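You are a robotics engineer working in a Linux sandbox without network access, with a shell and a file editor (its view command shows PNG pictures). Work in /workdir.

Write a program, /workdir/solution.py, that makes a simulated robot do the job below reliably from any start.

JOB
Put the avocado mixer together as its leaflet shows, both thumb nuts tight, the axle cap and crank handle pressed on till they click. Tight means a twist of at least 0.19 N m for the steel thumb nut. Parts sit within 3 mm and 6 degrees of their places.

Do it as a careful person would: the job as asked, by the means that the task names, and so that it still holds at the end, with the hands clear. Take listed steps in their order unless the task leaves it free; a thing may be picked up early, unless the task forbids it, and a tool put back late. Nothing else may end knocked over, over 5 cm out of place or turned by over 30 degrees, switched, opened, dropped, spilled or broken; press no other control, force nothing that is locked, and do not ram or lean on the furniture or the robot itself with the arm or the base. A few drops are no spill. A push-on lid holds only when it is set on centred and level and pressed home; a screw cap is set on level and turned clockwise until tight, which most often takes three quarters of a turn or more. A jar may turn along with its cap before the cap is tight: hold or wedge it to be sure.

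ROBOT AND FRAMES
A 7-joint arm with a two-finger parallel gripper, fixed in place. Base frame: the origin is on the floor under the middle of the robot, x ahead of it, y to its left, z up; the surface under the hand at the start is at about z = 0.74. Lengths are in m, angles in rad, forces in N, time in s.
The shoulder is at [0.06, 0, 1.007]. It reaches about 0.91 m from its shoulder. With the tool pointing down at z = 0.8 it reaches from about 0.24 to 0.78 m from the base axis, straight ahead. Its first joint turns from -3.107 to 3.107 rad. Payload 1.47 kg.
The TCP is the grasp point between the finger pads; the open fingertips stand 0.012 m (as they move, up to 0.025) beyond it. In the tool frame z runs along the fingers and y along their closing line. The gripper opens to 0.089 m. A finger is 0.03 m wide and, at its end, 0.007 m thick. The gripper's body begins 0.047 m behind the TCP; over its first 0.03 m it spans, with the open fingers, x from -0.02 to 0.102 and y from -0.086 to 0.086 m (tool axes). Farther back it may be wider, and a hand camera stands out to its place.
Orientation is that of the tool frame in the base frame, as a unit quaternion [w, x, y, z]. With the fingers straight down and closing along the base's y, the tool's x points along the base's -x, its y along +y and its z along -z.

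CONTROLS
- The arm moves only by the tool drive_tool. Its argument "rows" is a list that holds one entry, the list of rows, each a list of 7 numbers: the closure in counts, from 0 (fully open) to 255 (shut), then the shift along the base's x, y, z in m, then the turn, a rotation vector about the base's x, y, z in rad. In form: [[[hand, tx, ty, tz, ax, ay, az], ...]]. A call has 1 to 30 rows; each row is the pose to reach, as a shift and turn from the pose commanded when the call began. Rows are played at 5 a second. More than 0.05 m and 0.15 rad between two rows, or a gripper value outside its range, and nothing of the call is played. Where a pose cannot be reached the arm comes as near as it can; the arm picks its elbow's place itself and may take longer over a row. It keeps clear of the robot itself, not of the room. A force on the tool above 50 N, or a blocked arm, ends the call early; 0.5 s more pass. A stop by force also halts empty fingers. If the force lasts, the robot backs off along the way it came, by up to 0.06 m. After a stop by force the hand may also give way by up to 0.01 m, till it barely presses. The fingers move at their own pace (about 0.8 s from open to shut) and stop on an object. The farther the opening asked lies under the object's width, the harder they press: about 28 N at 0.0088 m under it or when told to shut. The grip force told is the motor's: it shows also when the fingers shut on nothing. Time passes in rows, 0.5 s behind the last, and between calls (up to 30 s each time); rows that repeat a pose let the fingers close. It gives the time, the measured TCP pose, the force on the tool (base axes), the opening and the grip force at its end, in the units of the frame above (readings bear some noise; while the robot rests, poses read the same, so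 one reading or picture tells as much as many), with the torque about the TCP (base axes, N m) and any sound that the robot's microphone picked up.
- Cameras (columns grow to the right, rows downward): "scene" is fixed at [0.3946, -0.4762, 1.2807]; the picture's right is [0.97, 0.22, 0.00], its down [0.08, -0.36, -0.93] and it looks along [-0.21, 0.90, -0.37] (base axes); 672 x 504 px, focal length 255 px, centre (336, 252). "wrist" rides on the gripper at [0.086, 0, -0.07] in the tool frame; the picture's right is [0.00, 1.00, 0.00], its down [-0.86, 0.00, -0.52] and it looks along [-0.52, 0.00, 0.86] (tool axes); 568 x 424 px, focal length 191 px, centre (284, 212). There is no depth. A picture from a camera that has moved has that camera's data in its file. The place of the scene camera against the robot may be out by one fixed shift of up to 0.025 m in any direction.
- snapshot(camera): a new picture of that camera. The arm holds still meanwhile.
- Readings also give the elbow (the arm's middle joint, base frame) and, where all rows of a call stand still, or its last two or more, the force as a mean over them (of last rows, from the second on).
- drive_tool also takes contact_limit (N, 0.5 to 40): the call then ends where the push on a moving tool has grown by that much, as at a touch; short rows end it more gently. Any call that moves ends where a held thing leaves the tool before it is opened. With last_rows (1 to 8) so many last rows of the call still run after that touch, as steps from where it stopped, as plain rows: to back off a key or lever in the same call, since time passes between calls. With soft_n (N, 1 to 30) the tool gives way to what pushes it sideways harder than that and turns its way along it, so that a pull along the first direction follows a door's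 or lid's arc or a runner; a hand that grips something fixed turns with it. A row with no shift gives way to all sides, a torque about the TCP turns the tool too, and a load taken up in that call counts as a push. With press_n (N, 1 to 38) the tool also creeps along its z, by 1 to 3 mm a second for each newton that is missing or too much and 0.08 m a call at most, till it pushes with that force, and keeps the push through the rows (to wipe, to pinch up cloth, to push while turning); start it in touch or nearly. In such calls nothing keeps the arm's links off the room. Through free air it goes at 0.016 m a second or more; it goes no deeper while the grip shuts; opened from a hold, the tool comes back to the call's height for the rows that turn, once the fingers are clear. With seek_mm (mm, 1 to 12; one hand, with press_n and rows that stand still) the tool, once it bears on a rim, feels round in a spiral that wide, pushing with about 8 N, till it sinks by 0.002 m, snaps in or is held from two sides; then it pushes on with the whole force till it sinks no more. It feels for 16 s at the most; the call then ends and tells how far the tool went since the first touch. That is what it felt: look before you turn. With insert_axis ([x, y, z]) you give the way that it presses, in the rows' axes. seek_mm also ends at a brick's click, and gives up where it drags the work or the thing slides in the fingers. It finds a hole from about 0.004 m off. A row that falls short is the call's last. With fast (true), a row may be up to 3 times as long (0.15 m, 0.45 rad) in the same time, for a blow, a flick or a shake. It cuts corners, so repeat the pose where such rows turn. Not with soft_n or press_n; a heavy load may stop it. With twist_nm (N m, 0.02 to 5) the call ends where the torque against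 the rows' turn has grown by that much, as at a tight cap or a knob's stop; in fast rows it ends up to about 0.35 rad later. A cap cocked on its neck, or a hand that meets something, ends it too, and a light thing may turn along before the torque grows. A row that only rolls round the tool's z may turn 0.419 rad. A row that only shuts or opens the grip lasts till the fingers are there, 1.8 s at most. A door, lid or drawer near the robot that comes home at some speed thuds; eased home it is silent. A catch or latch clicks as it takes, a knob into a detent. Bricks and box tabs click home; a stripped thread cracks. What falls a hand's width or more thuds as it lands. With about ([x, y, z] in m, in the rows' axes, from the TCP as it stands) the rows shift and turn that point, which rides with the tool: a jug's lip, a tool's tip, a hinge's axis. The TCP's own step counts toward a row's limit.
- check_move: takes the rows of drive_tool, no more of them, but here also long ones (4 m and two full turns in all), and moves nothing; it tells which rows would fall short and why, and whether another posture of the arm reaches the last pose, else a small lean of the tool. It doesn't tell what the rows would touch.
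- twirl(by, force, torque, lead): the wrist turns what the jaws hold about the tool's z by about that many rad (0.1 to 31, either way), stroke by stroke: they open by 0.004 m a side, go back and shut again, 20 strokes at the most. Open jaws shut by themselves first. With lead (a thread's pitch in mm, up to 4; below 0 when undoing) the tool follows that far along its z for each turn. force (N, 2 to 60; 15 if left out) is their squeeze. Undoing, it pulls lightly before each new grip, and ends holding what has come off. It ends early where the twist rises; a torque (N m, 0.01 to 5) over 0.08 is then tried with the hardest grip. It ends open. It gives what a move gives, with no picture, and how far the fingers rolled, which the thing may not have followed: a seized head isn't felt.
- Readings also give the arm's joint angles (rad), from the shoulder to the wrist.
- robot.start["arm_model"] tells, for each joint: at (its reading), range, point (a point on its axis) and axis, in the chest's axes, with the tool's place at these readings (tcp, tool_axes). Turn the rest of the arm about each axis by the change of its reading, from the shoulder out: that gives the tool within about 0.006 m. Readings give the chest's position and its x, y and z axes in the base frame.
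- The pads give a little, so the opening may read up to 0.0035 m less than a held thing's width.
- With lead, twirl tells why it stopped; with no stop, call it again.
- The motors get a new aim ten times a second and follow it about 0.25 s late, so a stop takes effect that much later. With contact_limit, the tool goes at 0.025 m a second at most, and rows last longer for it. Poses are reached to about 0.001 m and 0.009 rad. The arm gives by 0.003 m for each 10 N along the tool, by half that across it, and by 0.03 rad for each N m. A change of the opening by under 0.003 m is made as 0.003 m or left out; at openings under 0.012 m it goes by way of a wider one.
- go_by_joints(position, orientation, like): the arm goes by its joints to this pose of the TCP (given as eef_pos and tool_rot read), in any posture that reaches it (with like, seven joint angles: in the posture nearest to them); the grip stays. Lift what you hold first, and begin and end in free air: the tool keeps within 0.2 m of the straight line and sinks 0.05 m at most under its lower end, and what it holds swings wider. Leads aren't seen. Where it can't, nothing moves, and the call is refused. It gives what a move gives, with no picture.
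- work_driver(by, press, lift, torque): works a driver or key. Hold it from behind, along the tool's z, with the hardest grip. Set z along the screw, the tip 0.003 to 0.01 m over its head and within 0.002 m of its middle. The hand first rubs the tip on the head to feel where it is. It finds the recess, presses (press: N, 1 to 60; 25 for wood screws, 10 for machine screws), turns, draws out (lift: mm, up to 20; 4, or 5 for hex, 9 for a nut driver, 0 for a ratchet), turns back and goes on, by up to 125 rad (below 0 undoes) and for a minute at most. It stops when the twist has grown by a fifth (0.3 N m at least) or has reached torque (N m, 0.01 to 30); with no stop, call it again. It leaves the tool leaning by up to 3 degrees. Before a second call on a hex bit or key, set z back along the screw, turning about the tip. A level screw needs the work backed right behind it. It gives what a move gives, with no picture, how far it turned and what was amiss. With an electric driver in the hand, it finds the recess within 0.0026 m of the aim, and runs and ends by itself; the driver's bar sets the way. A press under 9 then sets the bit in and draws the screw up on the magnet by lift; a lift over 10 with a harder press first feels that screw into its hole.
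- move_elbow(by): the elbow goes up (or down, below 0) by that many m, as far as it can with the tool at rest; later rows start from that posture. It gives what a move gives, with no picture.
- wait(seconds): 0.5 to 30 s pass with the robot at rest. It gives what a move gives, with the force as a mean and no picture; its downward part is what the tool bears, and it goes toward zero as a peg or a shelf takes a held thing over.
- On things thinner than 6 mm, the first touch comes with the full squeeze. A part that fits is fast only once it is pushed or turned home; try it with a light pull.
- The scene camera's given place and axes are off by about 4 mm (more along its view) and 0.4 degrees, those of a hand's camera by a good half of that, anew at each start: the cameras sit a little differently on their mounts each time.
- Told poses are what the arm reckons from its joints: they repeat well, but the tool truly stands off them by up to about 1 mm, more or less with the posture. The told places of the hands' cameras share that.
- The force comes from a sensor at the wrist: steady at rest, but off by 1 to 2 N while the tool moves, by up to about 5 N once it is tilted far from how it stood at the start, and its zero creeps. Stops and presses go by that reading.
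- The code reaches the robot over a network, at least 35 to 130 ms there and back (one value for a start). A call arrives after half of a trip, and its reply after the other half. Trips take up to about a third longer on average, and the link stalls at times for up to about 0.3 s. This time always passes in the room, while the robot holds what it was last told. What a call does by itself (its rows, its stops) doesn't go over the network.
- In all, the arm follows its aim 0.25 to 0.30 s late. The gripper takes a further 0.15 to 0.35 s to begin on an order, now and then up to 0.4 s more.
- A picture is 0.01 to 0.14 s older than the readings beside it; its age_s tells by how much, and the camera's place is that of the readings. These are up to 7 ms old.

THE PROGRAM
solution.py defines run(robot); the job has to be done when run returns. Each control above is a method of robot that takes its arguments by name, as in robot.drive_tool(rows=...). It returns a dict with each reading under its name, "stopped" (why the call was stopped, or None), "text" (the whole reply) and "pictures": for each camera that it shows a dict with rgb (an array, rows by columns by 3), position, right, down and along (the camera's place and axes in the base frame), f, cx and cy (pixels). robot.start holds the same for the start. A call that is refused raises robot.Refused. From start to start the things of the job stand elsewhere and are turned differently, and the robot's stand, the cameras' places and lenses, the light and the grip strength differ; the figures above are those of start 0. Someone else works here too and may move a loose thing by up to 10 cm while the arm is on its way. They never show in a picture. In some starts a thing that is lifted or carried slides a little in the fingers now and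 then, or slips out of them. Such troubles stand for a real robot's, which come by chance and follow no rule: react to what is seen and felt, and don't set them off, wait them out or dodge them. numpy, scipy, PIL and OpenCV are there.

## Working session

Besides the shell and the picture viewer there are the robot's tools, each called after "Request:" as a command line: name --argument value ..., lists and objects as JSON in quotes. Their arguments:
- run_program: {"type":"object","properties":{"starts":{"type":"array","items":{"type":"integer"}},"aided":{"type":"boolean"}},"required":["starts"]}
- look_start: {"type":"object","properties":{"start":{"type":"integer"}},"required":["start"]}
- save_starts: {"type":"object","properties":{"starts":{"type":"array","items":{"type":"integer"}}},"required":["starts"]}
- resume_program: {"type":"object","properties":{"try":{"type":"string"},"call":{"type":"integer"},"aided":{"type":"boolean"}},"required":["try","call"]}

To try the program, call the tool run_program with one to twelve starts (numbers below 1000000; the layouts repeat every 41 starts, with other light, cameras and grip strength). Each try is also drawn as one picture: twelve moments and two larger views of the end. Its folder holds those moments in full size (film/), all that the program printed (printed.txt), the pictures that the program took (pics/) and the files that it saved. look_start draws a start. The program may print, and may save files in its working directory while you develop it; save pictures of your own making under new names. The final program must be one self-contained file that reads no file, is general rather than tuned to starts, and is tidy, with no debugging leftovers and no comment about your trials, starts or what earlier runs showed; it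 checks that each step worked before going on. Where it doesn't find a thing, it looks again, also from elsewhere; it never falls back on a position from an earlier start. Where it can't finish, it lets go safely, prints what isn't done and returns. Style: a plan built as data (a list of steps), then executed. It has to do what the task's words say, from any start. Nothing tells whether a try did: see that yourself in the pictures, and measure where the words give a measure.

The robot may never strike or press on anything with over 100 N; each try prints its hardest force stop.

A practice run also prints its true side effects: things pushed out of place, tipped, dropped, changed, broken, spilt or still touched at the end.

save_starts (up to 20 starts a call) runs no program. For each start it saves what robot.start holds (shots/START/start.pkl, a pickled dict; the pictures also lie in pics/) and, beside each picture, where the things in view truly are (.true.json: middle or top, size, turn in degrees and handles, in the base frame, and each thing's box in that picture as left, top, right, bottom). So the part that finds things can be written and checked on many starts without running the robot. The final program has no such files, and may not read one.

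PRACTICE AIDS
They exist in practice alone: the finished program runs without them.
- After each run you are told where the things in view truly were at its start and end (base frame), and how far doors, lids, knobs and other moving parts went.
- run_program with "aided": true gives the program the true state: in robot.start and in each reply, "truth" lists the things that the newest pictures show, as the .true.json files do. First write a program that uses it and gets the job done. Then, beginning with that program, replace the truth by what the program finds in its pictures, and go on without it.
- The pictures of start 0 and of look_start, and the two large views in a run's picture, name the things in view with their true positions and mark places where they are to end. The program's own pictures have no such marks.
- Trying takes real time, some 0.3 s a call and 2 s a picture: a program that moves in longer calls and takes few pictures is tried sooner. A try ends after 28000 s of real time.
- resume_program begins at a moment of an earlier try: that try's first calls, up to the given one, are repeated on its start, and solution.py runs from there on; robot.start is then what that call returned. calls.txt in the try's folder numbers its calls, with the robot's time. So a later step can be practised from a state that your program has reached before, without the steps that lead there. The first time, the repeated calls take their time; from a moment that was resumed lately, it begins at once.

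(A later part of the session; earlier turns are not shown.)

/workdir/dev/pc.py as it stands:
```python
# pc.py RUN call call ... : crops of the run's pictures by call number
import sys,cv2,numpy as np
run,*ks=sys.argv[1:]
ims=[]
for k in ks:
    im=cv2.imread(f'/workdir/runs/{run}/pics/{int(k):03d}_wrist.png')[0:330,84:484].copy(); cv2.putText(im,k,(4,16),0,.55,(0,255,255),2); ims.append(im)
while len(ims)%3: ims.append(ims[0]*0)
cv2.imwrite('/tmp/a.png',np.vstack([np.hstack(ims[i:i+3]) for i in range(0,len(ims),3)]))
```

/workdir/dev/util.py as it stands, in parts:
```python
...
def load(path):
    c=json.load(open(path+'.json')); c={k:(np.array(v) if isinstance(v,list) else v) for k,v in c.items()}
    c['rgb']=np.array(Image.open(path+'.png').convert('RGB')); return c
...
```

View /tmp/a.png

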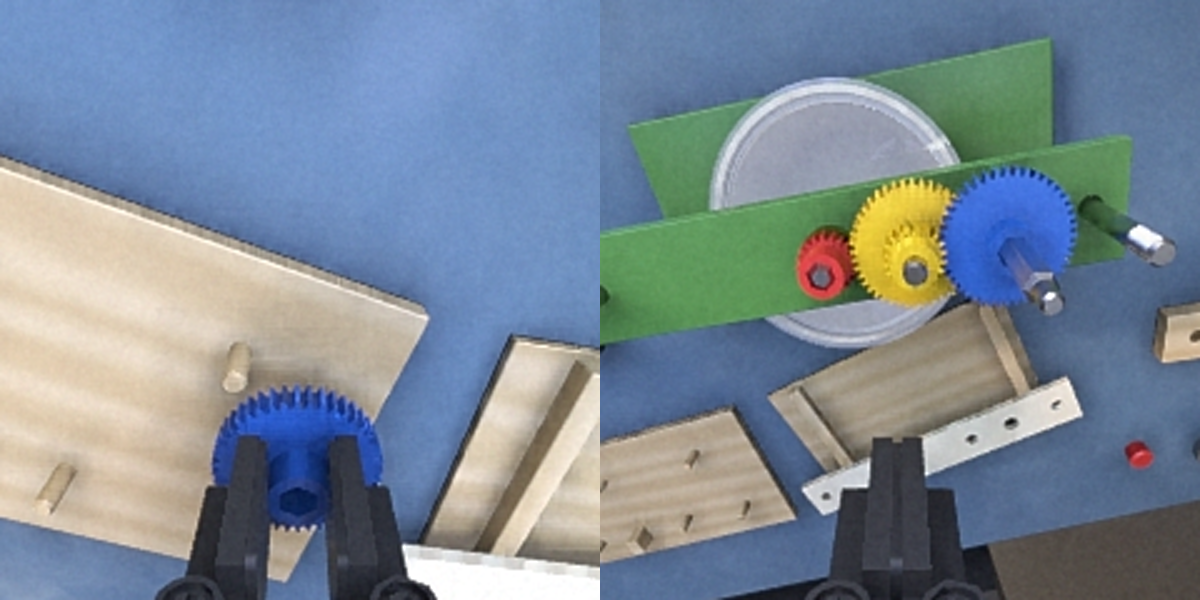

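```bash
cd /workdir/dev; cat src/25_parts.py src/50_bench.py src/55_pilot.py
```

```text
# ---------------------------------------------------------------- the parts (sizes in mm, origin under the middle)

POST = 100
RACK = 15
LEDGES = (10, RACK, 89, 124, 168)
ALL_ROUND, FLATS, SIDES, ENDS = tuple(range(0, 360, 15)), tuple(range(0, 360, 60)), (90, 270), (0, 180)
GUIDES = ("paddle", "gear deck", "short axle", "crank axle", "crank arm")
ON_TABLE = (3, 3, 0.001, 0.001, 0.001, 1.5)
ROUND, HEX, HALF, FULL = 0.0, 60 * DEG, 180 * DEG, 360 * DEG


@dataclass
class Grip:
    """Where the pads meet a part: along a line through the point at, from one z to another, and so far apart.
    closings lists the directions (deg) in which they may close. wall is the slope (deg) of a thin wall that they pinch.
    All this holds in the part's axes, turned by the (roll, pitch) in deg of frame.
    doubt is the cost of an unsure grip."""
    span: tuple
    width: float
    closings: tuple = ALL_ROUND
    at: tuple = (0, 0)
    wall: float = 0
    frame: tuple = (0, 0)
    doubt: float = 0


@dataclass(eq=False)
class Part:
    """A thing on the table.

    period: the turn after which it looks the same.
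    grips: how it is held for fitting; spare: other grips, to set it upright; thin_end: the one that tells its ends.
    rests: the (roll, pitch) in deg at which it can lie; unless it comes in a holder, it is picked up from the first.
    levels: the heights besides the table's at which it can lie, before it has been handled.
    marks: the blind holes in its top face; face_down: the last look did not show them.
    bulk: the room that it takes, where that is more than its shape shows.
    home: the holder in which it comes, and its place there.
    seat: its place on the stand, once it is there; fast: it was felt to click or to get tight there.
    fit: how well its edges agreed with the pictures when it was last measured.
    doubted: a spot at which a last look did not show it; absent: spots where it was looked for in vain.
    failed: tool poses in which it was grasped in vain."""
    name: str
    colour: str
    shape: Shape
    period: float
    grips: tuple = ()
    rests: tuple = ((0, 0),)
    spare: tuple = ()
    levels: tuple = (10,)
    bulk: Shape = None
    home: tuple = None
    thin_end: Grip = None
    marks: Shape = None
    face_down: bool = False
    pose: Pose = None
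    seat: Pose = None
    handled: bool = False
    fast: bool = False
    fit: float = 0.0
    last_seen: np.ndarray = None
    doubted: np.ndarray = None
    absent: list = field(default_factory=list)
    failed: list = field(default_factory=list)

    def __post_init__(self):
        self.bulk = self.bulk or self.shape

    @property
    def middle(self):
        return self.pose(self.shape.middle)

    @property
    def top(self):
        return self.pose(self.shape.peak)

    @property
    def ledges(self):
        """The heights above the table at which it may lie now: once handled, it may have fallen on anything."""
        return TABLE + np.array(LEDGES if self.handled else self.levels) * MM

    def note_miss(self, tool):
        """Notes a grasp that failed. After two at one spot, what shows there is taken for something else."""
        self.failed.append(tool)
        if sum(np.linalg.norm(failed.p - tool.p) < 0.06 for failed in self.failed) % 2 == 0:
            self.absent, self.pose = [*self.absent, self.middle], None


def stand_shape():
    posts = [lathe((7, 14.4), (7, 112), (4, 112), (4, 180), (2.8, 182), x=x, weight=0.5) for x in (-POST, POST)]
    return Shape(box(-115.3, 115.3, -59.5, 59.5, 0, 14.4) + posts[0] + posts[1], [circle(39.3, 14.4)], 3)


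def bar_shape(half_width, height, holes):
    return Shape(box(-114, 114, -half_width, half_width, 0, height), [circle(r, height, x) for x, r in holes], 2)


def bored(blocks, outline, size):
    """A shape with a hole through it along z."""
    return Shape(blocks, [outline(size, 0), outline(size, blocks[-1].high[0, 2] / MM)], 1)


def wheel(r, z0, z1):
    return lathe((r, z0), (r, z1), weight=0.3)


def leaning(*pitches):
    return tuple((0, pitch) for pitch in pitches)


def by_ends(length, width):
    """The grips on the two ends of a round part that lies on its side: straight, or from corner to corner."""
    return [Grip((-4, 8), np.abs(heading(skew * DEG)) @ (length, width, 0), (skew, skew + 180), (length / 2, 0),
                 frame=(0, -90), doubt=3 * bool(skew)) for skew in (0, 30, -30, 60, -60)]


def across(span, width, *places):
    """The grips across a bar at these places along it."""
    return [Grip(span, width, SIDES, (x, 0)) for x in places]


def make_parts():
    board = Shape(box(-100, 100, -62, 62, 0, 10), spacing=3)
    pins = [box(x - r, x + r, y - r, y + r, 10, 28)[0]
            for x, y, r in ((58, 33, 3), (-80, -31, 3), (14, -29, 3), (72, -29, 3), (-36, -34, 8), (-32, 27, 3))]
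    bowl = Shape(lathe((39, 0), (56, 38), (58, 76)), [circle(55.1, 76)], 3)
    rim = [Grip((53, 76), 4.5, (angle, angle + 180), 54.3 * heading(angle * DEG)[:2], 3) for angle in ALL_ROUND]
    paddle = Shape(lathe((8.2, 0), (8.2, 58), (4.8, 58), (4.8, 118)) + box(-46, 46, -2.6, 2.6, 46, 50.5)
                   + box(-32, 32, -2.6, 2.6, 1, 5, weight=0.5)
                   + hex_bar(8.66, 118, 137) + hex_bar(8.66, 137, 140, 5.5))
    guard = Shape(lathe((13, 0), (13, 23)), [circle(6.1, 23), circle(6.1, 0), circle(60, 8)])
    deck = bar_shape(22, 12, [(-POST, 4.4), (0, 8.3), (32, 4.2), (64, 4.2), (POST, 4.4)])
    blind_holes = Shape([block for x in (32, 64) for block in lathe((4.2, 11.9), (4.2, 12), x=x)], spacing=1)
    plate = bar_shape(17, 6, [(-POST, 4.4), (32, 4.6), (64, 5.5), (POST, 4.4)])
    bushing = bored(lathe((8, 0), (8, 10), (11, 10), (11, 18)), circle, 5.1)
    short_axle = Shape(lathe((3, 0), (4, 1), (4, 52), (3, 53)), [], 1)
    crank_axle = Shape(lathe((4, 0), (4, 10)) + hex_bar(8.66, 10, 80) + lathe((3, 80), (3, 90), (2.2, 91)), [], 1)
    small = bored(wheel(10.3, 0, 8) + lathe((8, 8), (8, 21)), hexagon, 9.1)
    double = bored(lathe((8, 0), (8, 8)) + wheel(22.3, 8, 16) + wheel(10.3, 16, 26) + lathe((8, 26), (8, 36.5)),
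                   circle, 4.1)
    drive = bored(lathe((8, 0), (8, 18)) + wheel(22.3, 18, 26) + lathe((8, 26), (8, 36.5)), hexagon, 9.1)
    sleeve = bored(lathe((8.5, 0), (8.5, 38)), circle, 5.06)
    nut = bored(lathe((8.9, 0), (8.9, 4.5), (13, 4.5), (13, 13.3)), circle, 4.1)
    crank = Shape(lathe((10, 0), (10, 26)) + box(5, 61.4, -7.4, 7.4, 18.5, 25.3)
                  + lathe((3.9, 25.3), (3.9, 40.5), (2.9, 42), x=52, weight=0.5), [hexagon(9, 26), hexagon(9, 0)], 1)
    handle = Shape(lathe((9.9, 0), (12.8, 34), (8.7, 40)), [circle(4.1, 0)], 1)
    cap = Shape(lathe((9, 0), (9, 12.7), (7.15, 15.4)), [circle(3.1, 0)], 1)
    parts = [
        Part("stand", "green", stand_shape(), HALF, levels=()),
        Part("peg board", "wood", board, HALF, levels=(), bulk=Shape(board.blocks + pins)),
        Part("gear deck", "green", deck, FULL, across((2, 12), 44, 0, -35, 35, -70, 70),
             spare=across((2, 12), 44, -100, 100), levels=(RACK,), marks=blind_holes),
        Part("top plate", "steel", plate, FULL, across((-2, 6), 34, 0, -35, -70),
             spare=across((-2, 6), 34, 35, 70, -100, 100), levels=(RACK,)),
        Part("bowl", "cream", bowl, ROUND, rim, levels=()),
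        Part("splash guard", "green", guard, ROUND, [Grip((10.5, 23), 26)],
             bulk=Shape(guard.blocks + lathe((60, 0), (60, 9)))),
        Part("axle block", "wood", Shape(box(-42, 42, -18, 18, 0, 15), spacing=2), HALF, levels=()),
        Part("paddle", "steel", paddle, HALF, [Grip((120, 137), 8.66, FLATS), Grip((85, 105), 9.6, doubt=4)],
             ((92, 0), (0, 0)), [Grip((62, 85), 9.6), Grip((15, 36), 16.4)], home=("peg board", (-32, 27, 10))),
        Part("crank axle", "steel", crank_axle, HEX, [Grip((60, 80), 8.66, FLATS), Grip((55, 75), 9.5, doubt=4)],
             leaning(90, 0), [Grip((10, 30), 9.5), Grip((30, 55), 9.5)], home=("axle block", (24, 0, 6)),
             thin_end=Grip((86, 91), 6)),
        Part("short axle", "steel", short_axle, ROUND, [Grip((33, 52), 8)], leaning(90, 0),
             [Grip((1, 20), 8), Grip((20, 33), 8)], home=("axle block", (-24, 0, 6))),
        Part("double gear", "yellow", double, ROUND, [Grip((27.5, 36.5), 16)], leaning(0, 31, 50, 90, 123, 180),
             [Grip((8, 16), 44.6)]),
        Part("drive gear", "blue", drive, HEX, [Grip((27.5, 36.5), 16)], leaning(0, 30, 53, 90, 143, 180),
             [Grip((18, 26), 44.6)]),
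        Part("crank arm", "black", crank, FULL, across((8, 26), 20, 0),
             ((0, 19), (0, 0), (90, 0), (-90, 0), (180, -17)),
             [Grip((16, 26), 71.4, ENDS, (25.7, 0)), Grip((-6, 6), 6.8, SIDES, (28, -21.9), frame=(-90, 0)),
              Grip((0, 14), 20, ENDS)]),
        Part("handle", "brown", handle, ROUND, [Grip((25, 37), 25.6)], leaning(0, 85, 180), by_ends(40, 23)),
        Part("cap", "red", cap, ROUND, [Grip((2.5, 12.7), 18)], leaning(0, 90, 180), by_ends(15.4, 17)),
        Part("small gear", "red", small, HEX, [Grip((10, 21), 16)], leaning(0, 95, 180),
             [Grip((0, 8), 20.6), *by_ends(21, 18)]),
        Part("bushing", "yellow", bushing, ROUND, [Grip((11.5, 18), 22)], leaning(0, 85, 180),
             [Grip((10, 18), 22), *by_ends(18, 19)]),
        Part("first sleeve", "black", sleeve, ROUND, [Grip((22, 38), 17)], leaning(0, 90), by_ends(38, 17)),
        Part("second sleeve", "black", sleeve, ROUND, [Grip((22, 38), 17)], leaning(0, 90), by_ends(38, 17)),
        Part("first nut", "steel", nut, ROUND, [Grip((3.5, 13.3), 26)], leaning(0, 90, 180), by_ends(13.3, 23)),
        Part("second nut", "steel", nut, ROUND, [Grip((3.5, 13.3), 26)], leaning(0, 90, 180), by_ends(13.3, 23)),
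    ]
    return {part.name: part for part in parts}


# ---------------------------------------------------------------- what is known of the table

LOW = TABLE + 0.06


class Bench:
    """The parts with their poses, and the lie of the land round them."""

    def __init__(self):
        self.parts = make_parts()
        self.stand = self.parts["stand"]
        self.top = self.bare = self.searched = np.ones((WORLD.side, WORLD.side), bool)
        self.ground = np.full(self.top.shape, TABLE, np.float32)

    def known(self, *skipped):
        return [part for part in self.parts.values() if part.pose and part not in skipped]

    def fitted(self):
        return [part for part in self.known() if part.seat]

    def bulks(self, *skipped):
        return [(part.bulk, part.pose) for part in self.known(*skipped)]

    def screens(self, part):
        """The things that may hide some of a part."""
        return [(other.shape, other.pose) for other in self.known(part) if other.name != "bowl"]

    def past_mixer(self, views):
        """The views without what the mixer hides of the table."""
        fitted = [(part.bulk, part.pose) for part in self.fitted() if part.name != "bowl"]
        return [view.past(fitted) for view in views]

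    def relief(self, *skipped):
        return Relief(self.bulks(*skipped), self.ground)

    def note_table(self, views):
        """Limits the search for parts to the table top, a little overhang and what can be reached."""
        self.top = table_top(views)
        self.bare = sky(views, [], [0])[0] & self.top
        self.searched = (distance_to(self.top) < 0.03) & (distance_to(self.bare) < 0.075) & WORLD.around(SHOULDER, 0.89)

    def note_ground(self, views):
        """Maps what is no part. Where the table shows neither bare nor under a part, there is at least a low rack."""
        standing = [(shape, pose) for shape, pose in self.bulks() if pose(shape.corners)[:, 2].min() < TABLE + 5 * MM]
        self.bare |= cv2.dilate(covered(standing), disc(4)).astype(bool) & self.top
        self.bare = cv2.morphologyEx(np.uint8(self.bare), cv2.MORPH_CLOSE, disc(2)) > 0
        self.ground = carve(views, self.bulks(), self.top)
        self.ground[self.top & ~self.bare & (self.ground < TABLE + RACK * MM)] = TABLE + RACK * MM

    def room(self, *skipped):
        """How far each cell lies from anything but bare table."""
        return distance_to(~self.bare | (covered(self.bulks(*skipped)) > 0))

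    def clashes(self, part, pose):
        """Whether a part so posed would lie within another thing."""
        points = pose((part.shape.corners[::5] + part.shape.middle) / 2)
        inside = [shape.distance(other.inverse()(points)) < 1 * MM for shape, other in nearby(self.bulks(part), pose.p)]
        return bool(inside) and np.any(inside, 0).mean() > 0.3

    def levels(self, part, centre, reach):
        """The heights at which a part may rest near a point, each with the cells where it may."""
        tops = self.relief(part).exact
        slack = disc(4)
        levels = {TABLE: self.searched & (cv2.erode(tops, slack) == TABLE)}
        for level in part.ledges:
            support = np.abs(np.where(self.bare | (tops > TABLE), tops, TABLE + RACK * MM) - level) < 2 * MM
            levels[level] = self.searched & (cv2.dilate(np.uint8(support), slack) > 0)
        wanted = WORLD.around(centre, reach)
        if part.handled:
            wanted &= cv2.dilate(self.ground, slack) < LOW
        for spot in part.absent:
            wanted &= ~WORLD.around(spot, max(20 * MM, 0.7 * part.shape.size))
        return {level: cells & wanted for level, cells in levels.items() if level == TABLE or cells[wanted].any()}

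    def candidates(self, part, views, centre, reach, spots=7):
        """(likeness, pose) for a part within reach of a point and clear of the other things, the best first."""
        found = []
        for low, levels in itertools.groupby(self.levels(part, centre, reach).items(), lambda entry: entry[0] < LOW):
            usable = self.past_mixer(views) if low else views
            found += matches(part, usable, centre, reach, dict(levels), self.screens(part), spots)
        return (entry for entry in sorted(found, key=lambda entry: -entry[0]) if not self.clashes(part, entry[1]))

    def search(self, part, views, centre, reach, spots=(7, 30)):
        """The best (likeness, pose) at so many of the spots that show its colour, or at more if that is a poor one."""
        for count in spots:
            best = next(self.candidates(part, views, centre, reach, count), (0, None))
            if best[0] > 0.25:
                break
        return best

    def over_stand(self, point):
        return self.stand.shape.distance(at_height(self.stand.pose.inverse()(point), 5 * MM)[None])[0] < 0

    def away_from_mixer(self, point):
        """The bearing that leads away from the mixer, for a low point close beside it; otherwise None."""
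        x, y, _ = self.stand.pose.inverse()(point)
        away = np.array([x - np.clip(x, -0.07, 0.07), y, 0])
        if self.parts["gear deck"].seat and point[2] < TABLE + 0.11 and np.linalg.norm(away) < 0.1:
            return bearing(self.stand.pose.R @ away)
        return None

    def behind_stand(self, points):
        """Whether the mixer will stand between the robot and these points."""
        rays, stand = (points - SHOULDER)[..., :2], self.stand.pose.p
        lengths = np.linalg.norm(rays, axis=-1)
        return (lengths > radius(stand)) & (rays @ heading(azimuth(stand))[:2] > lengths * np.cos(24 * DEG))

    def move_stand(self, pose):
        """Notes a new pose of the stand, with all that is fitted to it."""
        pose = upright(at_height(pose.p, TABLE), pose.yaw)
        shift, self.stand.pose = pose @ self.stand.pose.inverse(), pose
        for part in self.fitted():
            part.pose = shift @ part.pose

    def claim(self, part):
        """Notes a part as found. If that is where its twin was thought to be, it is the twin that is missing."""
        for twin in self.known(part):
            if twin.shape is part.shape and not twin.seat and np.linalg.norm(twin.middle - part.middle) < 12 * MM:
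                twin.pose, twin.last_seen, twin.handled = None, part.last_seen, part.handled
        part.last_seen = part.middle

    def guests(self, holder):
        return [part for part in self.parts.values() if part.home and part.home[0] == holder.name and not part.handled]

    def find_holder(self, holder, views, centre, reach):
        """Finds a holder at the place and in the turn at which its parts show in it too, and notes them there."""
        guests, options = self.guests(holder), []
        for guest in guests:
            guest.pose = None
        for (score, found), spin in itertools.product(self.candidates(holder, views, centre, reach), (0, HALF)):
            pose = found.turned(UP * spin)
            places = [(guest, upright(pose(np.array(guest.home[1]) * MM), pose.yaw)) for guest in guests]
            gaps = [np.linalg.norm(flat(place.p - spot)) for guest, place in places for spot in guest.absent]
            if score > 0.05 and all(gap > 0.02 for gap in gaps):
                filled = np.mean([standing_fit(guest, place, views) for guest, place in places])
                options.append((score * filled, pose, places))
        log("   holder", holder.name, *(("%.3f" % o[0], o[1].p[:2].round(3).tolist()) for o in sorted(options, key=lambda o: -o[0])[:3]))  #D
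        if options:
            _, holder.pose, places = max(options, key=lambda option: option[0])
            for guest, place in places:
                guest.pose = place

    def find_missing(self, views, centre, reach):
        for part in self.parts.values():
            if part.pose is None and self.guests(part):
                self.find_holder(part, views, centre, reach)
            elif part.pose is None and (part.handled or not part.home):
                score, pose = self.search(part, views, centre, reach)
                part.pose = pose if score > 0.08 else None


class Pilot:
    """Takes the hand, and the part in it, over all that stands on the table."""

    def __init__(self, arm, bench):
        self.arm, self.bench = arm, bench
        self.part = self.grasp = self.hold = self.source = None

    def carry(self, part, grasp=None, hold=None):
        """Notes the part in the fingers, or None, with its grasp and its pose in the tool frame."""
        self.part, self.grasp, self.hold, self.source = part, grasp, hold, part and part.pose
        self.arm.held_width = min(self.arm.opening, grasp.width) if part else 0

    def astride(self):
        """Whether something that stands on the table or the mixer reaches up between the fingers."""
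        relief = self.bench.relief()
        return relief.depth(relief.wide, self.arm.here(finger_skin(0))) > -3 * MM

    def loaded(self, skin):
        return np.vstack([skin, self.hold(self.part.bulk.skin)]) if self.part else skin

    def route(self, goal):
        """The way round to a clear height over the goal, rising no higher and no sooner than the things between ask."""
        start, relief, skin = self.arm.aim, self.bench.relief(), self.loaded(hand_skin(self.arm.opening))
        track = [start, *arc(start, goal)]
        heights = np.array([pose.p[2] for pose in track])
        if self.part:
            heights[1:-1] = heights.min()
        elif np.linalg.norm(flat(goal.p - start.p)) > 0.15:
            heights = heights.clip(TABLE + 0.2)

        def poses():
            return [within_reach(pose.at(z)) for pose, z in zip(track, heights)]

        for _ in range(2):
            clear = [pose.p[2] + relief.depth(relief.wide, np.vstack([pose(skin), forearm_skin(pose)])) + 12 * MM
                     for pose in poses()]
            heights = np.max([heights, clear, clear[:1] + clear[:-1], clear[1:] + clear[-1:]], 0).clip(None, CEILING)
            heights = np.minimum(np.maximum.accumulate(heights), np.maximum.accumulate(heights[::-1])[::-1])
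        return climb(start, heights[0]) + poses()[1:]

    def go_over(self, goal, down=False):
        """Goes to a clear height over the goal, or down to it."""
        def travel():
            way = self.route(goal)
            self.arm.move(*way, *([goal] + climb(goal, way[-1].p[2]))[-2::-1] * down)

        try:
            travel()
        except OutOfReach:
            log("   NOTE posture", np.round(self.arm.reply["joint angles"], 1))  #D
            self.arm.reset_posture()
            travel()
        self.arm.raise_elbow()

    def descend(self, goal, force):
        """Comes down on the goal until the push grows by that force. Returns whether it got there."""
        return self.arm.touch(goal, force, climb(goal, self.arm.aim.p[2])[::-1])
```

```bash
cd /workdir/dev; ls ../runs/069_start182/pics | grep wrist.png | sed 's/_wrist.png//' | sort -n | tr '\n' ' ' | cut -c1-500; echo; ls ../runs/069_start187/pics | grep wrist.png | sed 's/_wrist.png//' | sort -n | tr '\n' ' ' | cut -c1-1500
```

```text
000 006 008 010 013 017 019 022 024 027 030 032 035 037 040 042 045 047 050 062 064 067 078 080 082 088 091 099 101 104 106 108 114 116 170 172 174 176 234 236 239 241 286 289 294 296 298 300 302 304 307 309 311 313 317 319 321 323 326 328 330 332 334 337 339 341 343 346 348 351 353 355 357 359 361 363 365 367 370 372 375 377 379 381 383 385 388 390 393 395 397 399 401 403 405 407 410 412 414 418 420 422 424 426 428 430 432 434 437 439 442 444 446 448 451 453 455 458 461 463 466 468 470 472 475 

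000 006 008 011 013 017 019 022 024 026 029 031 034 036 039 041 055 057 060 062 065 071 079 082 084 087 089 095 103 105 108 110 112 118 126 128 131 133 136 142 153 155 158 160 162 168 205 207 209 211 213 219 230 232 234 236 238 244 254 257 259 261 263 268 276 278 280 282 284 290 297 299 302 304 306 311 319 321 323 325 327 332 340 342 344 346 348 354 361 363 365 367 369 375 433 435 437 499 501 507 509 511 513 515 522 524 526 528 530 533 535 537 539 542 545 548 550 552 554 556 558 560 563 565 567 569 571 574 577 579 582 584 587 591 593 595 598 601 603 605 607 609 611 614 618 621 624 626 628 630 632 635 637 639 641 643 646 649 651 653 656 658 660 662 665 667 669 671 673 676 679 681 684 686 689 692 694 696 699 702 705 707 709 711 713 716 718 721 724 726 728 731 733 735 737 740 742 744 746 749 751 754 758 760 763 765 767 769 771 773 775 777 779 781 784 786 789 793 796 800 802 804 806 809 811 813 815 817 819 822 825 828 831 833 835 837 840 843 845 847 849 851 853 856 858 861 864 866 868 870 872 874 876 878 880 882 885 887 890 893 897 900 902 904 906 909 912 914 916 918 920 923 925 928 931 933 936 938 940 942 944 946 948 951 954 957 959 961 963 965 967 969 972 974 976 978 980 983 986 989 991 994 997 1000 1002 1004 1006 1009 1012 1014 1016 1018 1021 1024 1026 1029 1032 1034 1037 1039 1041 1043 1045 1047 1049 1052 1055 1058 1060 1062 1065 1067 1070 1073 1076 1078 1080 1082 1084 1086 1089 1091 1094 1097 1100 1103 1105 1107 1109 1112 1114 1116 1118 1121 1123 1126 1128 1131 1134 1136 113
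```

```bash
cd /workdir/dev; python pc.py 069_start182 099 101 108 114 116 170 174 176 239 241 286 289
```

```text
(no output)
```

View /tmp/a.png

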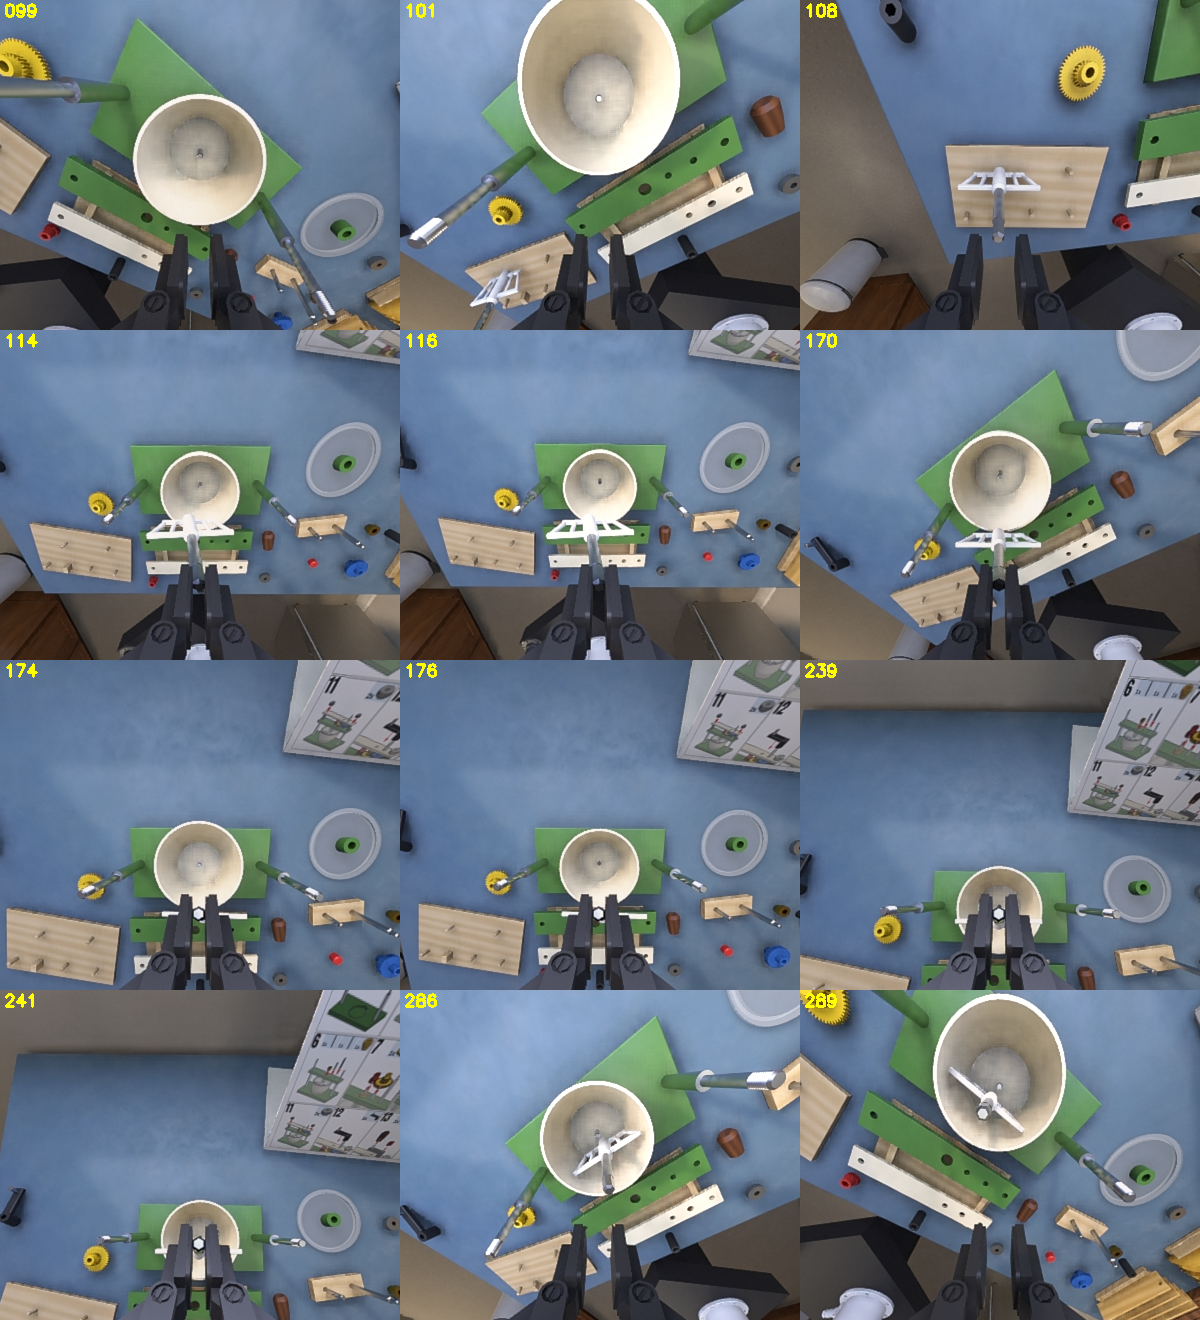

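```bash
cd /workdir/dev; cat > cm.py <<'E'
# cm.py RUN t0 t1 : call -> picture numbers
import sys,glob
run,t0,t1=sys.argv[1],float(sys.argv[2]),float(sys.argv[3])
ps=sorted(int(f.split('/')[-1].split('_')[0]) for f in glob.glob(f'/workdir/runs/{run}/pics/*wrist.png'))[1:]
cs=[l.split() for l in open(f'/workdir/runs/{run}/calls.txt') if 'snapshot' in l]
print(' '.join(f'{p}(c{c[0]},{float(c[1]):.0f}s)' for p,c in zip(ps,cs) if t0<float(c[1])<t1))
E
python cm.py 069_start187 560 830; python pc.py 069_start187 369 375 433 435 437 499 501 507 509 511 513 515
```

```text
361(c321,568s) 363(c323,571s) 365(c325,574s) 367(c327,578s) 369(c329,581s) 375(c334,590s) 433(c390,676s) 435(c392,678s) 437(c394,683s) 499(c453,770s) 501(c455,773s) 507(c461,785s) 509(c463,788s) 511(c465,789s) 513(c467,792s) 515(c469,795s) 522(c475,805s) 524(c477,808s) 526(c479,813s) 528(c481,816s) 530(c483,820s) 533(c486,825s) 535(c488,829s)
```

View /tmp/a.png

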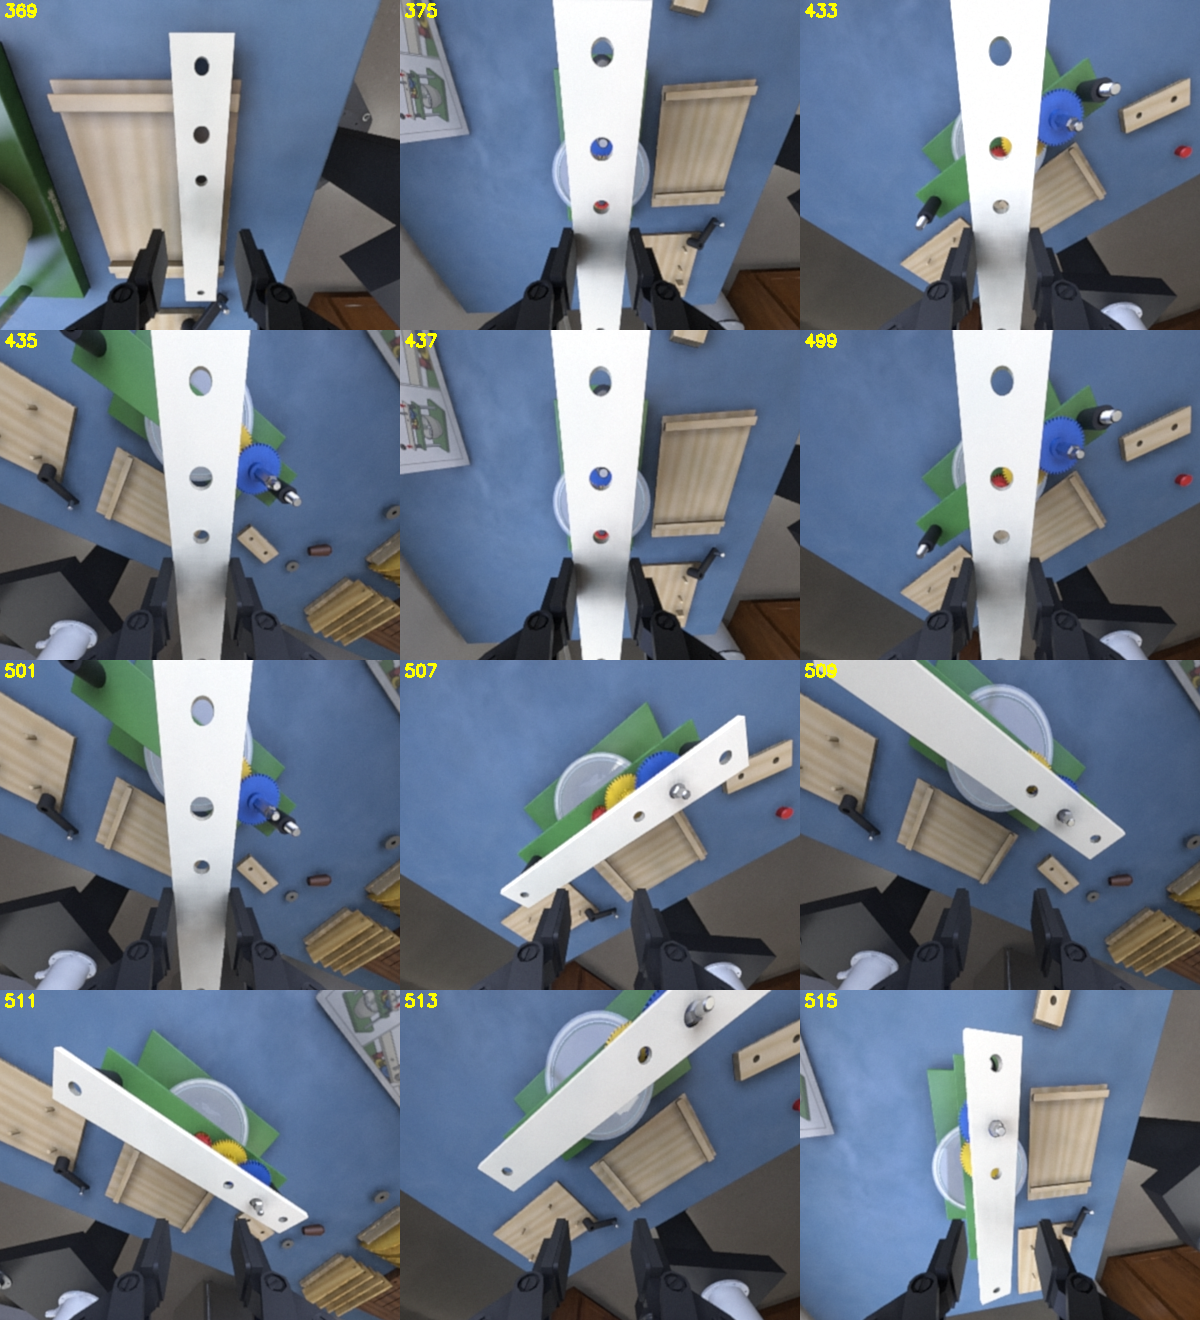

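```bash
cd /workdir/dev; awk '{ if ($4=="snapshot") { if (n>4) printf "c%d-%d(%ds) ", $1-n, $1, $2; n=0 } else n++ }' ../runs/069_start187/calls.txt | cut -d' ' -f20-; echo; python - <<'E'
import glob,json,numpy as np
for k in (369,375,437,507,515,522,524):
    j=json.load(open(f'/workdir/runs/069_start187/pics/{k}_wrist.json')); print(k,{a:np.round(j[a],4).tolist() for a in j if a in('position','along','right')})
E
cat src/30_vision.py | sed -n 1,204p
```

```text
c1294-1301(2637s) c1328-1341(2702s) c1371-1383(2784s) c1431-1441(2925s) c1485-1494(3066s) c1499-1507(3087s) c1526-1536(3150s) 

369 {'position': [0.4681, 0.2188, 0.8913], 'right': [-0.707, -0.7072, 0.0062], 'along': [-0.3717, 0.3641, -0.854]}
375 {'position': [0.5989, 0.3465, 1.051], 'right': [-0.7478, -0.6639, 0.0017], 'along': [-0.3459, 0.3874, -0.8546]}
437 {'position': [0.5988, 0.3464, 1.0518], 'right': [-0.7488, -0.6628, 0.0007], 'along': [-0.3433, 0.3869, -0.8558]}
507 {'position': [0.5954, 0.4171, 1.0759], 'right': [0.0993, -0.9951, 0.0], 'along': [-0.5139, -0.0513, -0.8563]}
515 {'position': [0.6037, 0.3584, 1.0596], 'right': [-0.7314, -0.6628, 0.1604], 'along': [-0.4196, 0.2521, -0.872]}
522 {'position': [0.5949, 0.4157, 1.0753], 'right': [0.0947, -0.9955, -0.002], 'along': [-0.5123, -0.047, -0.8575]}
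524 {'position': [0.5404, 0.4105, 1.0757], 'right': [0.9678, -0.2516, -0.0036], 'along': [-0.1328, -0.4988, -0.8565]}
# ---------------------------------------------------------------- pictures and fitting

def ramp(values, none, full):
    return np.clip((values - none) / (full - none), 0, 1)


def colour_maps(rgb):
    """How much each pixel looks like each of the colours that matter, with the blue table as the standard."""
    r, g, b = np.log(rgb + 6).transpose(2, 0, 1)
    x, y, light = r - g, b - g, np.maximum(np.maximum(r, g), b)
    bluish = (x - y < -0.28) & (x - y > -0.7) & (y > 0.1) & (b > np.log(80))
    if bluish.mean() > 0.02:
        x, y = x - np.median(x[bluish]) - 0.2, y - np.median(y[bluish]) + 0.27
    light = light - (np.median(light[bluish]) if bluish.mean() > 0.02 else np.log(160))
    warm = x - y
    green = ramp(x, -0.08, -0.18) * ramp(y, 0.12, 0.03)
    plain = ramp(warm, -0.34, -0.22) * (1 - green)
    maps = {
        "table": ramp(warm, -0.22, -0.32) * ramp(warm, -0.78, -0.66) * ramp(light, -0.85, -0.6) * ramp(y, 0.06, 0.14),
        "green": green,
        "blue": ramp(warm, -0.62, -0.8),
        "yellow": ramp(y, -0.2, -0.4) * ramp(x, -0.15, -0.05) * ramp(x, 0.5, 0.35),
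        "red": ramp(x, 0.2, 0.45) * ramp(y, -0.3, -0.1),
        "brown": ramp(x, 0.03, 0.15) * ramp(x, 0.9, 0.6) * ramp(y, -0.45, -0.3) * ramp(light, 0.05, -0.15),
        "black": ramp(light - 1.2 * warm, 0.05, -0.2) * ramp(light, -0.1, -0.25) * ramp(abs(warm + 0.27), 0.38, 0.25),
        "steel": plain * ramp(warm, 0.15, 0.06) * ramp(light, -0.7, -0.45),
        "cream": plain * ramp(warm, 0.45, 0.3) * ramp(light, -0.5, -0.25),
        "wood": ramp(warm, -0.02, 0.1) * ramp(warm, 0.75, 0.55) * ramp(light, -0.6, -0.35) * (1 - green),
    }
    return {name: (255 * share).astype(np.uint8) for name, share in maps.items()}


class View:
    """A picture with its camera's pose (x right, y down, z ahead) and the things that may hide others in it."""

    def __init__(self, picture, correction=Pose(), screens=()):
        self.told = Pose(picture["position"], np.array([picture[key] for key in ("right", "down", "along")]).T)
        self.told.R = Rotation.from_matrix(self.told.R).as_matrix()
        self.pose = self.told @ correction
        self.f = picture["f"]
        self.centre = np.array([picture["cx"], picture["cy"]]) - 0.5
        self.smooth = cv2.GaussianBlur(np.asarray(picture["rgb"])[..., :3].astype(np.float32), (0, 0), 0.6)
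        self.colours = colour_maps(self.smooth)
        self.clear = 1 - self.outline(screens)
        self.clear[[0, -1]] = self.clear[:, [0, -1]] = 0

    def pixels(self, points):
        local = (points - self.pose.p) @ self.pose.R
        return self.centre + self.f * local[..., :2] / np.maximum(local[..., 2:], 1e-3)

    def outline(self, things):
        """The pixels that these shapes cover in their poses."""
        mask = np.zeros(self.smooth.shape[:2], np.uint8)
        for shape, pose in things:
            for block in shape.blocks:
                corners = self.pixels(pose(np.vstack([block.low, block.high]))).clip(-2000, 2000)
                cv2.fillConvexPoly(mask, cv2.convexHull(np.round(16 * corners).astype(np.int32)), 1, shift=4)
        return mask

    def past(self, things):
        """The view without the pixels that these things cover."""
        view = copy.copy(self)
        view.clear = self.clear & (1 - cv2.dilate(self.outline(things), disc(1)))
        return view

    def sample(self, pixels, image=None):
        image = self.smooth if image is None else image
        rows = np.asarray(pixels, np.float32).reshape(len(pixels), -1, 2)
        values = cv2.remap(image, rows, None, cv2.INTER_LINEAR, borderMode=cv2.BORDER_REPLICATE)
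        return values.reshape(pixels.shape[:-1] + image.shape[2:])

    def open_to(self, points, others=()):
        """Whether each point lies in the picture with nothing known in front of it."""
        seen = self.sample(self.pixels(points), self.clear) > 0
        for shape, pose in others:
            back = pose.inverse()
            seen &= ~shape.hides(back(points), back(self.pose.p), 0.3 * MM)
        return seen

    def edges(self, shape, pose, others=()):
        """A shape's visible edge points (its own frame), their normals in the picture and their weights."""
        points, tangents, weights = shape.edges(pose.inverse()(self.pose.p))
        if not len(points):
            return points, points[:, :2], weights
        world = pose(points)
        steps = self.pixels(world + 0.1 * MM * tangents @ pose.R.T) - self.pixels(world)
        lengths = np.linalg.norm(steps, axis=1)
        weights = weights * np.minimum(1, lengths * shape.spacing / (0.1 * MM) / 1.5)
        seen = self.open_to(world, others) & (lengths > 1e-3)
        return points[seen], (steps[seen] / lengths[seen, None])[:, ::-1] * (1, -1), weights[seen]

    def contrast(self, pixels, normals):
        """How clearly an edge with these normals passes through these pixels, from 0 to 1."""
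        along = normals[..., ::-1] * (1, -1)
        across, lengthwise = (np.linalg.norm(self.sample(pixels + step) - self.sample(pixels - step), axis=-1)
                              for step in (0.8 * normals, 0.8 * along))
        strength = np.maximum(across - lengthwise, 0)
        return strength / (strength + 18)

    def nearest_edges(self, pixels, normals, reach):
        """The distance along each normal to the likeliest edge, and how much it can be trusted."""
        offsets = np.arange(-reach - 1, reach + 1.01, 0.5)
        line = pixels[:, None] + offsets[:, None] * normals[:, None]
        along = 0.8 * (normals[:, ::-1] * (1, -1))[:, None]
        profile = (self.sample(line) + self.sample(line + along) + self.sample(line - along)) / 3
        slope = np.linalg.norm(profile[:, 2:] - profile[:, :-2], axis=-1)
        before, middle, after = slope[:, :-2], slope[:, 1:-1], slope[:, 2:]
        worth = np.sqrt(middle) * np.exp(-0.5 * (offsets[2:-2] / (0.7 * reach)) ** 2)
        best = np.argmax(np.where((middle >= before) & (middle > after), worth, 0), 1)
        before, middle, after = (row[np.arange(len(best)), best] for row in (before, middle, after))
        peak = (middle >= before) & (middle > after)
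        fine = 0.25 * (before - after) / np.minimum(before - 2 * middle + after, -1e-6)
        return offsets[2:-2][best] + fine.clip(-0.25, 0.25), peak * middle ** 2 / (middle ** 2 + 12 ** 2)


def agreement(shape, pose, views, others=(), shifts=None):
    """How well a shape's edges lie on those of the pictures, for the pose or for each shift of it."""
    moves = np.zeros((1, 3)) if shifts is None else shifts
    total, count = np.zeros(len(moves)), 1e-9
    for view in views:
        points, normals, weights = view.edges(shape, pose, others)
        if len(points):
            total += view.contrast(view.pixels(pose(points) + moves[:, None]), normals) @ weights
            count += weights.sum()
    return total[0] / count if shifts is None else total / count


def pulls(view, shape, pose, others, reach):
    """For each visible edge point: its place, the pixels it gains per metre, the pixels it lacks, and its weight."""
    points, normals, weights = view.edges(shape, pose, others)
    world = pose(points)
    if not len(points):
        return world, world, weights, weights
    pixels = view.pixels(world)
    gaps, trust = view.nearest_edges(pixels, normals, reach)
    rates = np.stack([((view.pixels(world + 1e-5 * e) - pixels) * normals).sum(1) / 1e-5 for e in np.eye(3)], 1)
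    return world, rates, gaps, trust * weights


def robust_step(equations, gone, reach):
    """The step that closes the gaps, held back towards the first guess and heedless of strays."""
    rows, gaps, trust = (np.concatenate(column) for column in zip(*equations))
    step = np.zeros(len(gone))
    for _ in range(4):
        weights = trust / (1 + ((gaps - rows @ step) / (0.35 * reach)) ** 2)
        step = np.linalg.solve(rows.T * weights @ rows + np.eye(len(gone)), rows.T @ (weights * gaps) - gone)
    return step


def refine(shape, pose, views, spread, others=(), pivot=None, axes=np.eye(3), reaches=(4, 3, 2, 1.5, 1.5)):
    """Pulls a pose onto the pictures' edges. spread: how far it may shift along (mm) and turn about (deg) the axes."""
    pivot = shape.middle if pivot is None else pivot
    basis = np.kron(np.eye(2), axes) * spread * np.repeat([MM, DEG], 3)
    gone = np.zeros(6)
    for reach in reaches:
        centre = pose(pivot)
        equations = []
        for view in views:
            world, rates, gaps, trust = pulls(view, shape, pose, others, reach)
            equations.append((np.hstack([rates, np.cross(world - centre, rates)]) @ basis, gaps, trust))
        step = robust_step(equations, gone, reach)
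        gone += step
        move = basis @ step
        pose = pose.turned(move[3:], centre).shifted(move[:3])
    return pose


def calibrate(things, views):
    """The camera's offset from its told place, by things whose poses are known roughly.
    things lists (shape, pose, spread), with the spread as in refine."""
    spreads = np.concatenate([np.repeat([2.5 * MM, 0.004], 3)]
                             + [spread * np.repeat([MM, DEG], 3) for *_, spread in things])
    poses, gone = [pose for _, pose, _ in things], np.zeros(len(spreads))
    for reach in (6, 5, 4, 3, 2, 2, 1.5, 1.5):
        equations = []
        for view, (k, (shape, *_)) in itertools.product(views, enumerate(things)):
            world, rates, gaps, trust = pulls(view, shape, poses[k], (), reach)
            rows = np.zeros((len(world), len(spreads)))
            rows[:, :6] = np.hstack([-rates @ view.pose.R, -np.cross(world - view.pose.p, rates) @ view.pose.R])
            rows[:, 6 * k + 6:6 * k + 12] = np.hstack([rates, np.cross(world - poses[k].p, rates)])
            equations.append((rows * spreads, gaps, trust))
        step = robust_step(equations, gone, reach)
        gone += step
        moves = (step * spreads).reshape(-1, 6)[1:]
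        poses = [pose.turned(move[3:]).shifted(move[:3]) for pose, move in zip(poses, moves)]
        correction = Pose((gone * spreads)[:3], turn((gone * spreads)[3:6]))
        for view in views:
            view.pose = view.told @ correction
    return correction


def grid(reach, step, first=EX, second=EY):
    """Shifts on a square grid within a circle."""
    ticks = np.arange(-int(reach / step), int(reach / step) + 1) * step
    a, b = (part.ravel() for part in np.meshgrid(ticks, ticks))
    inside = np.hypot(a, b) <= reach + 1e-9
    return a[inside, None] * first + b[inside, None] * second


def slide(shape, poses, views, shifts, others=()):
    """The best of these poses under all these shifts."""
    scores = np.array([agreement(shape, pose, views, others, shifts) for pose in poses])
    i, j = np.unravel_index(np.argmax(scores), scores.shape)
    return poses[i].shifted(shifts[j])
```

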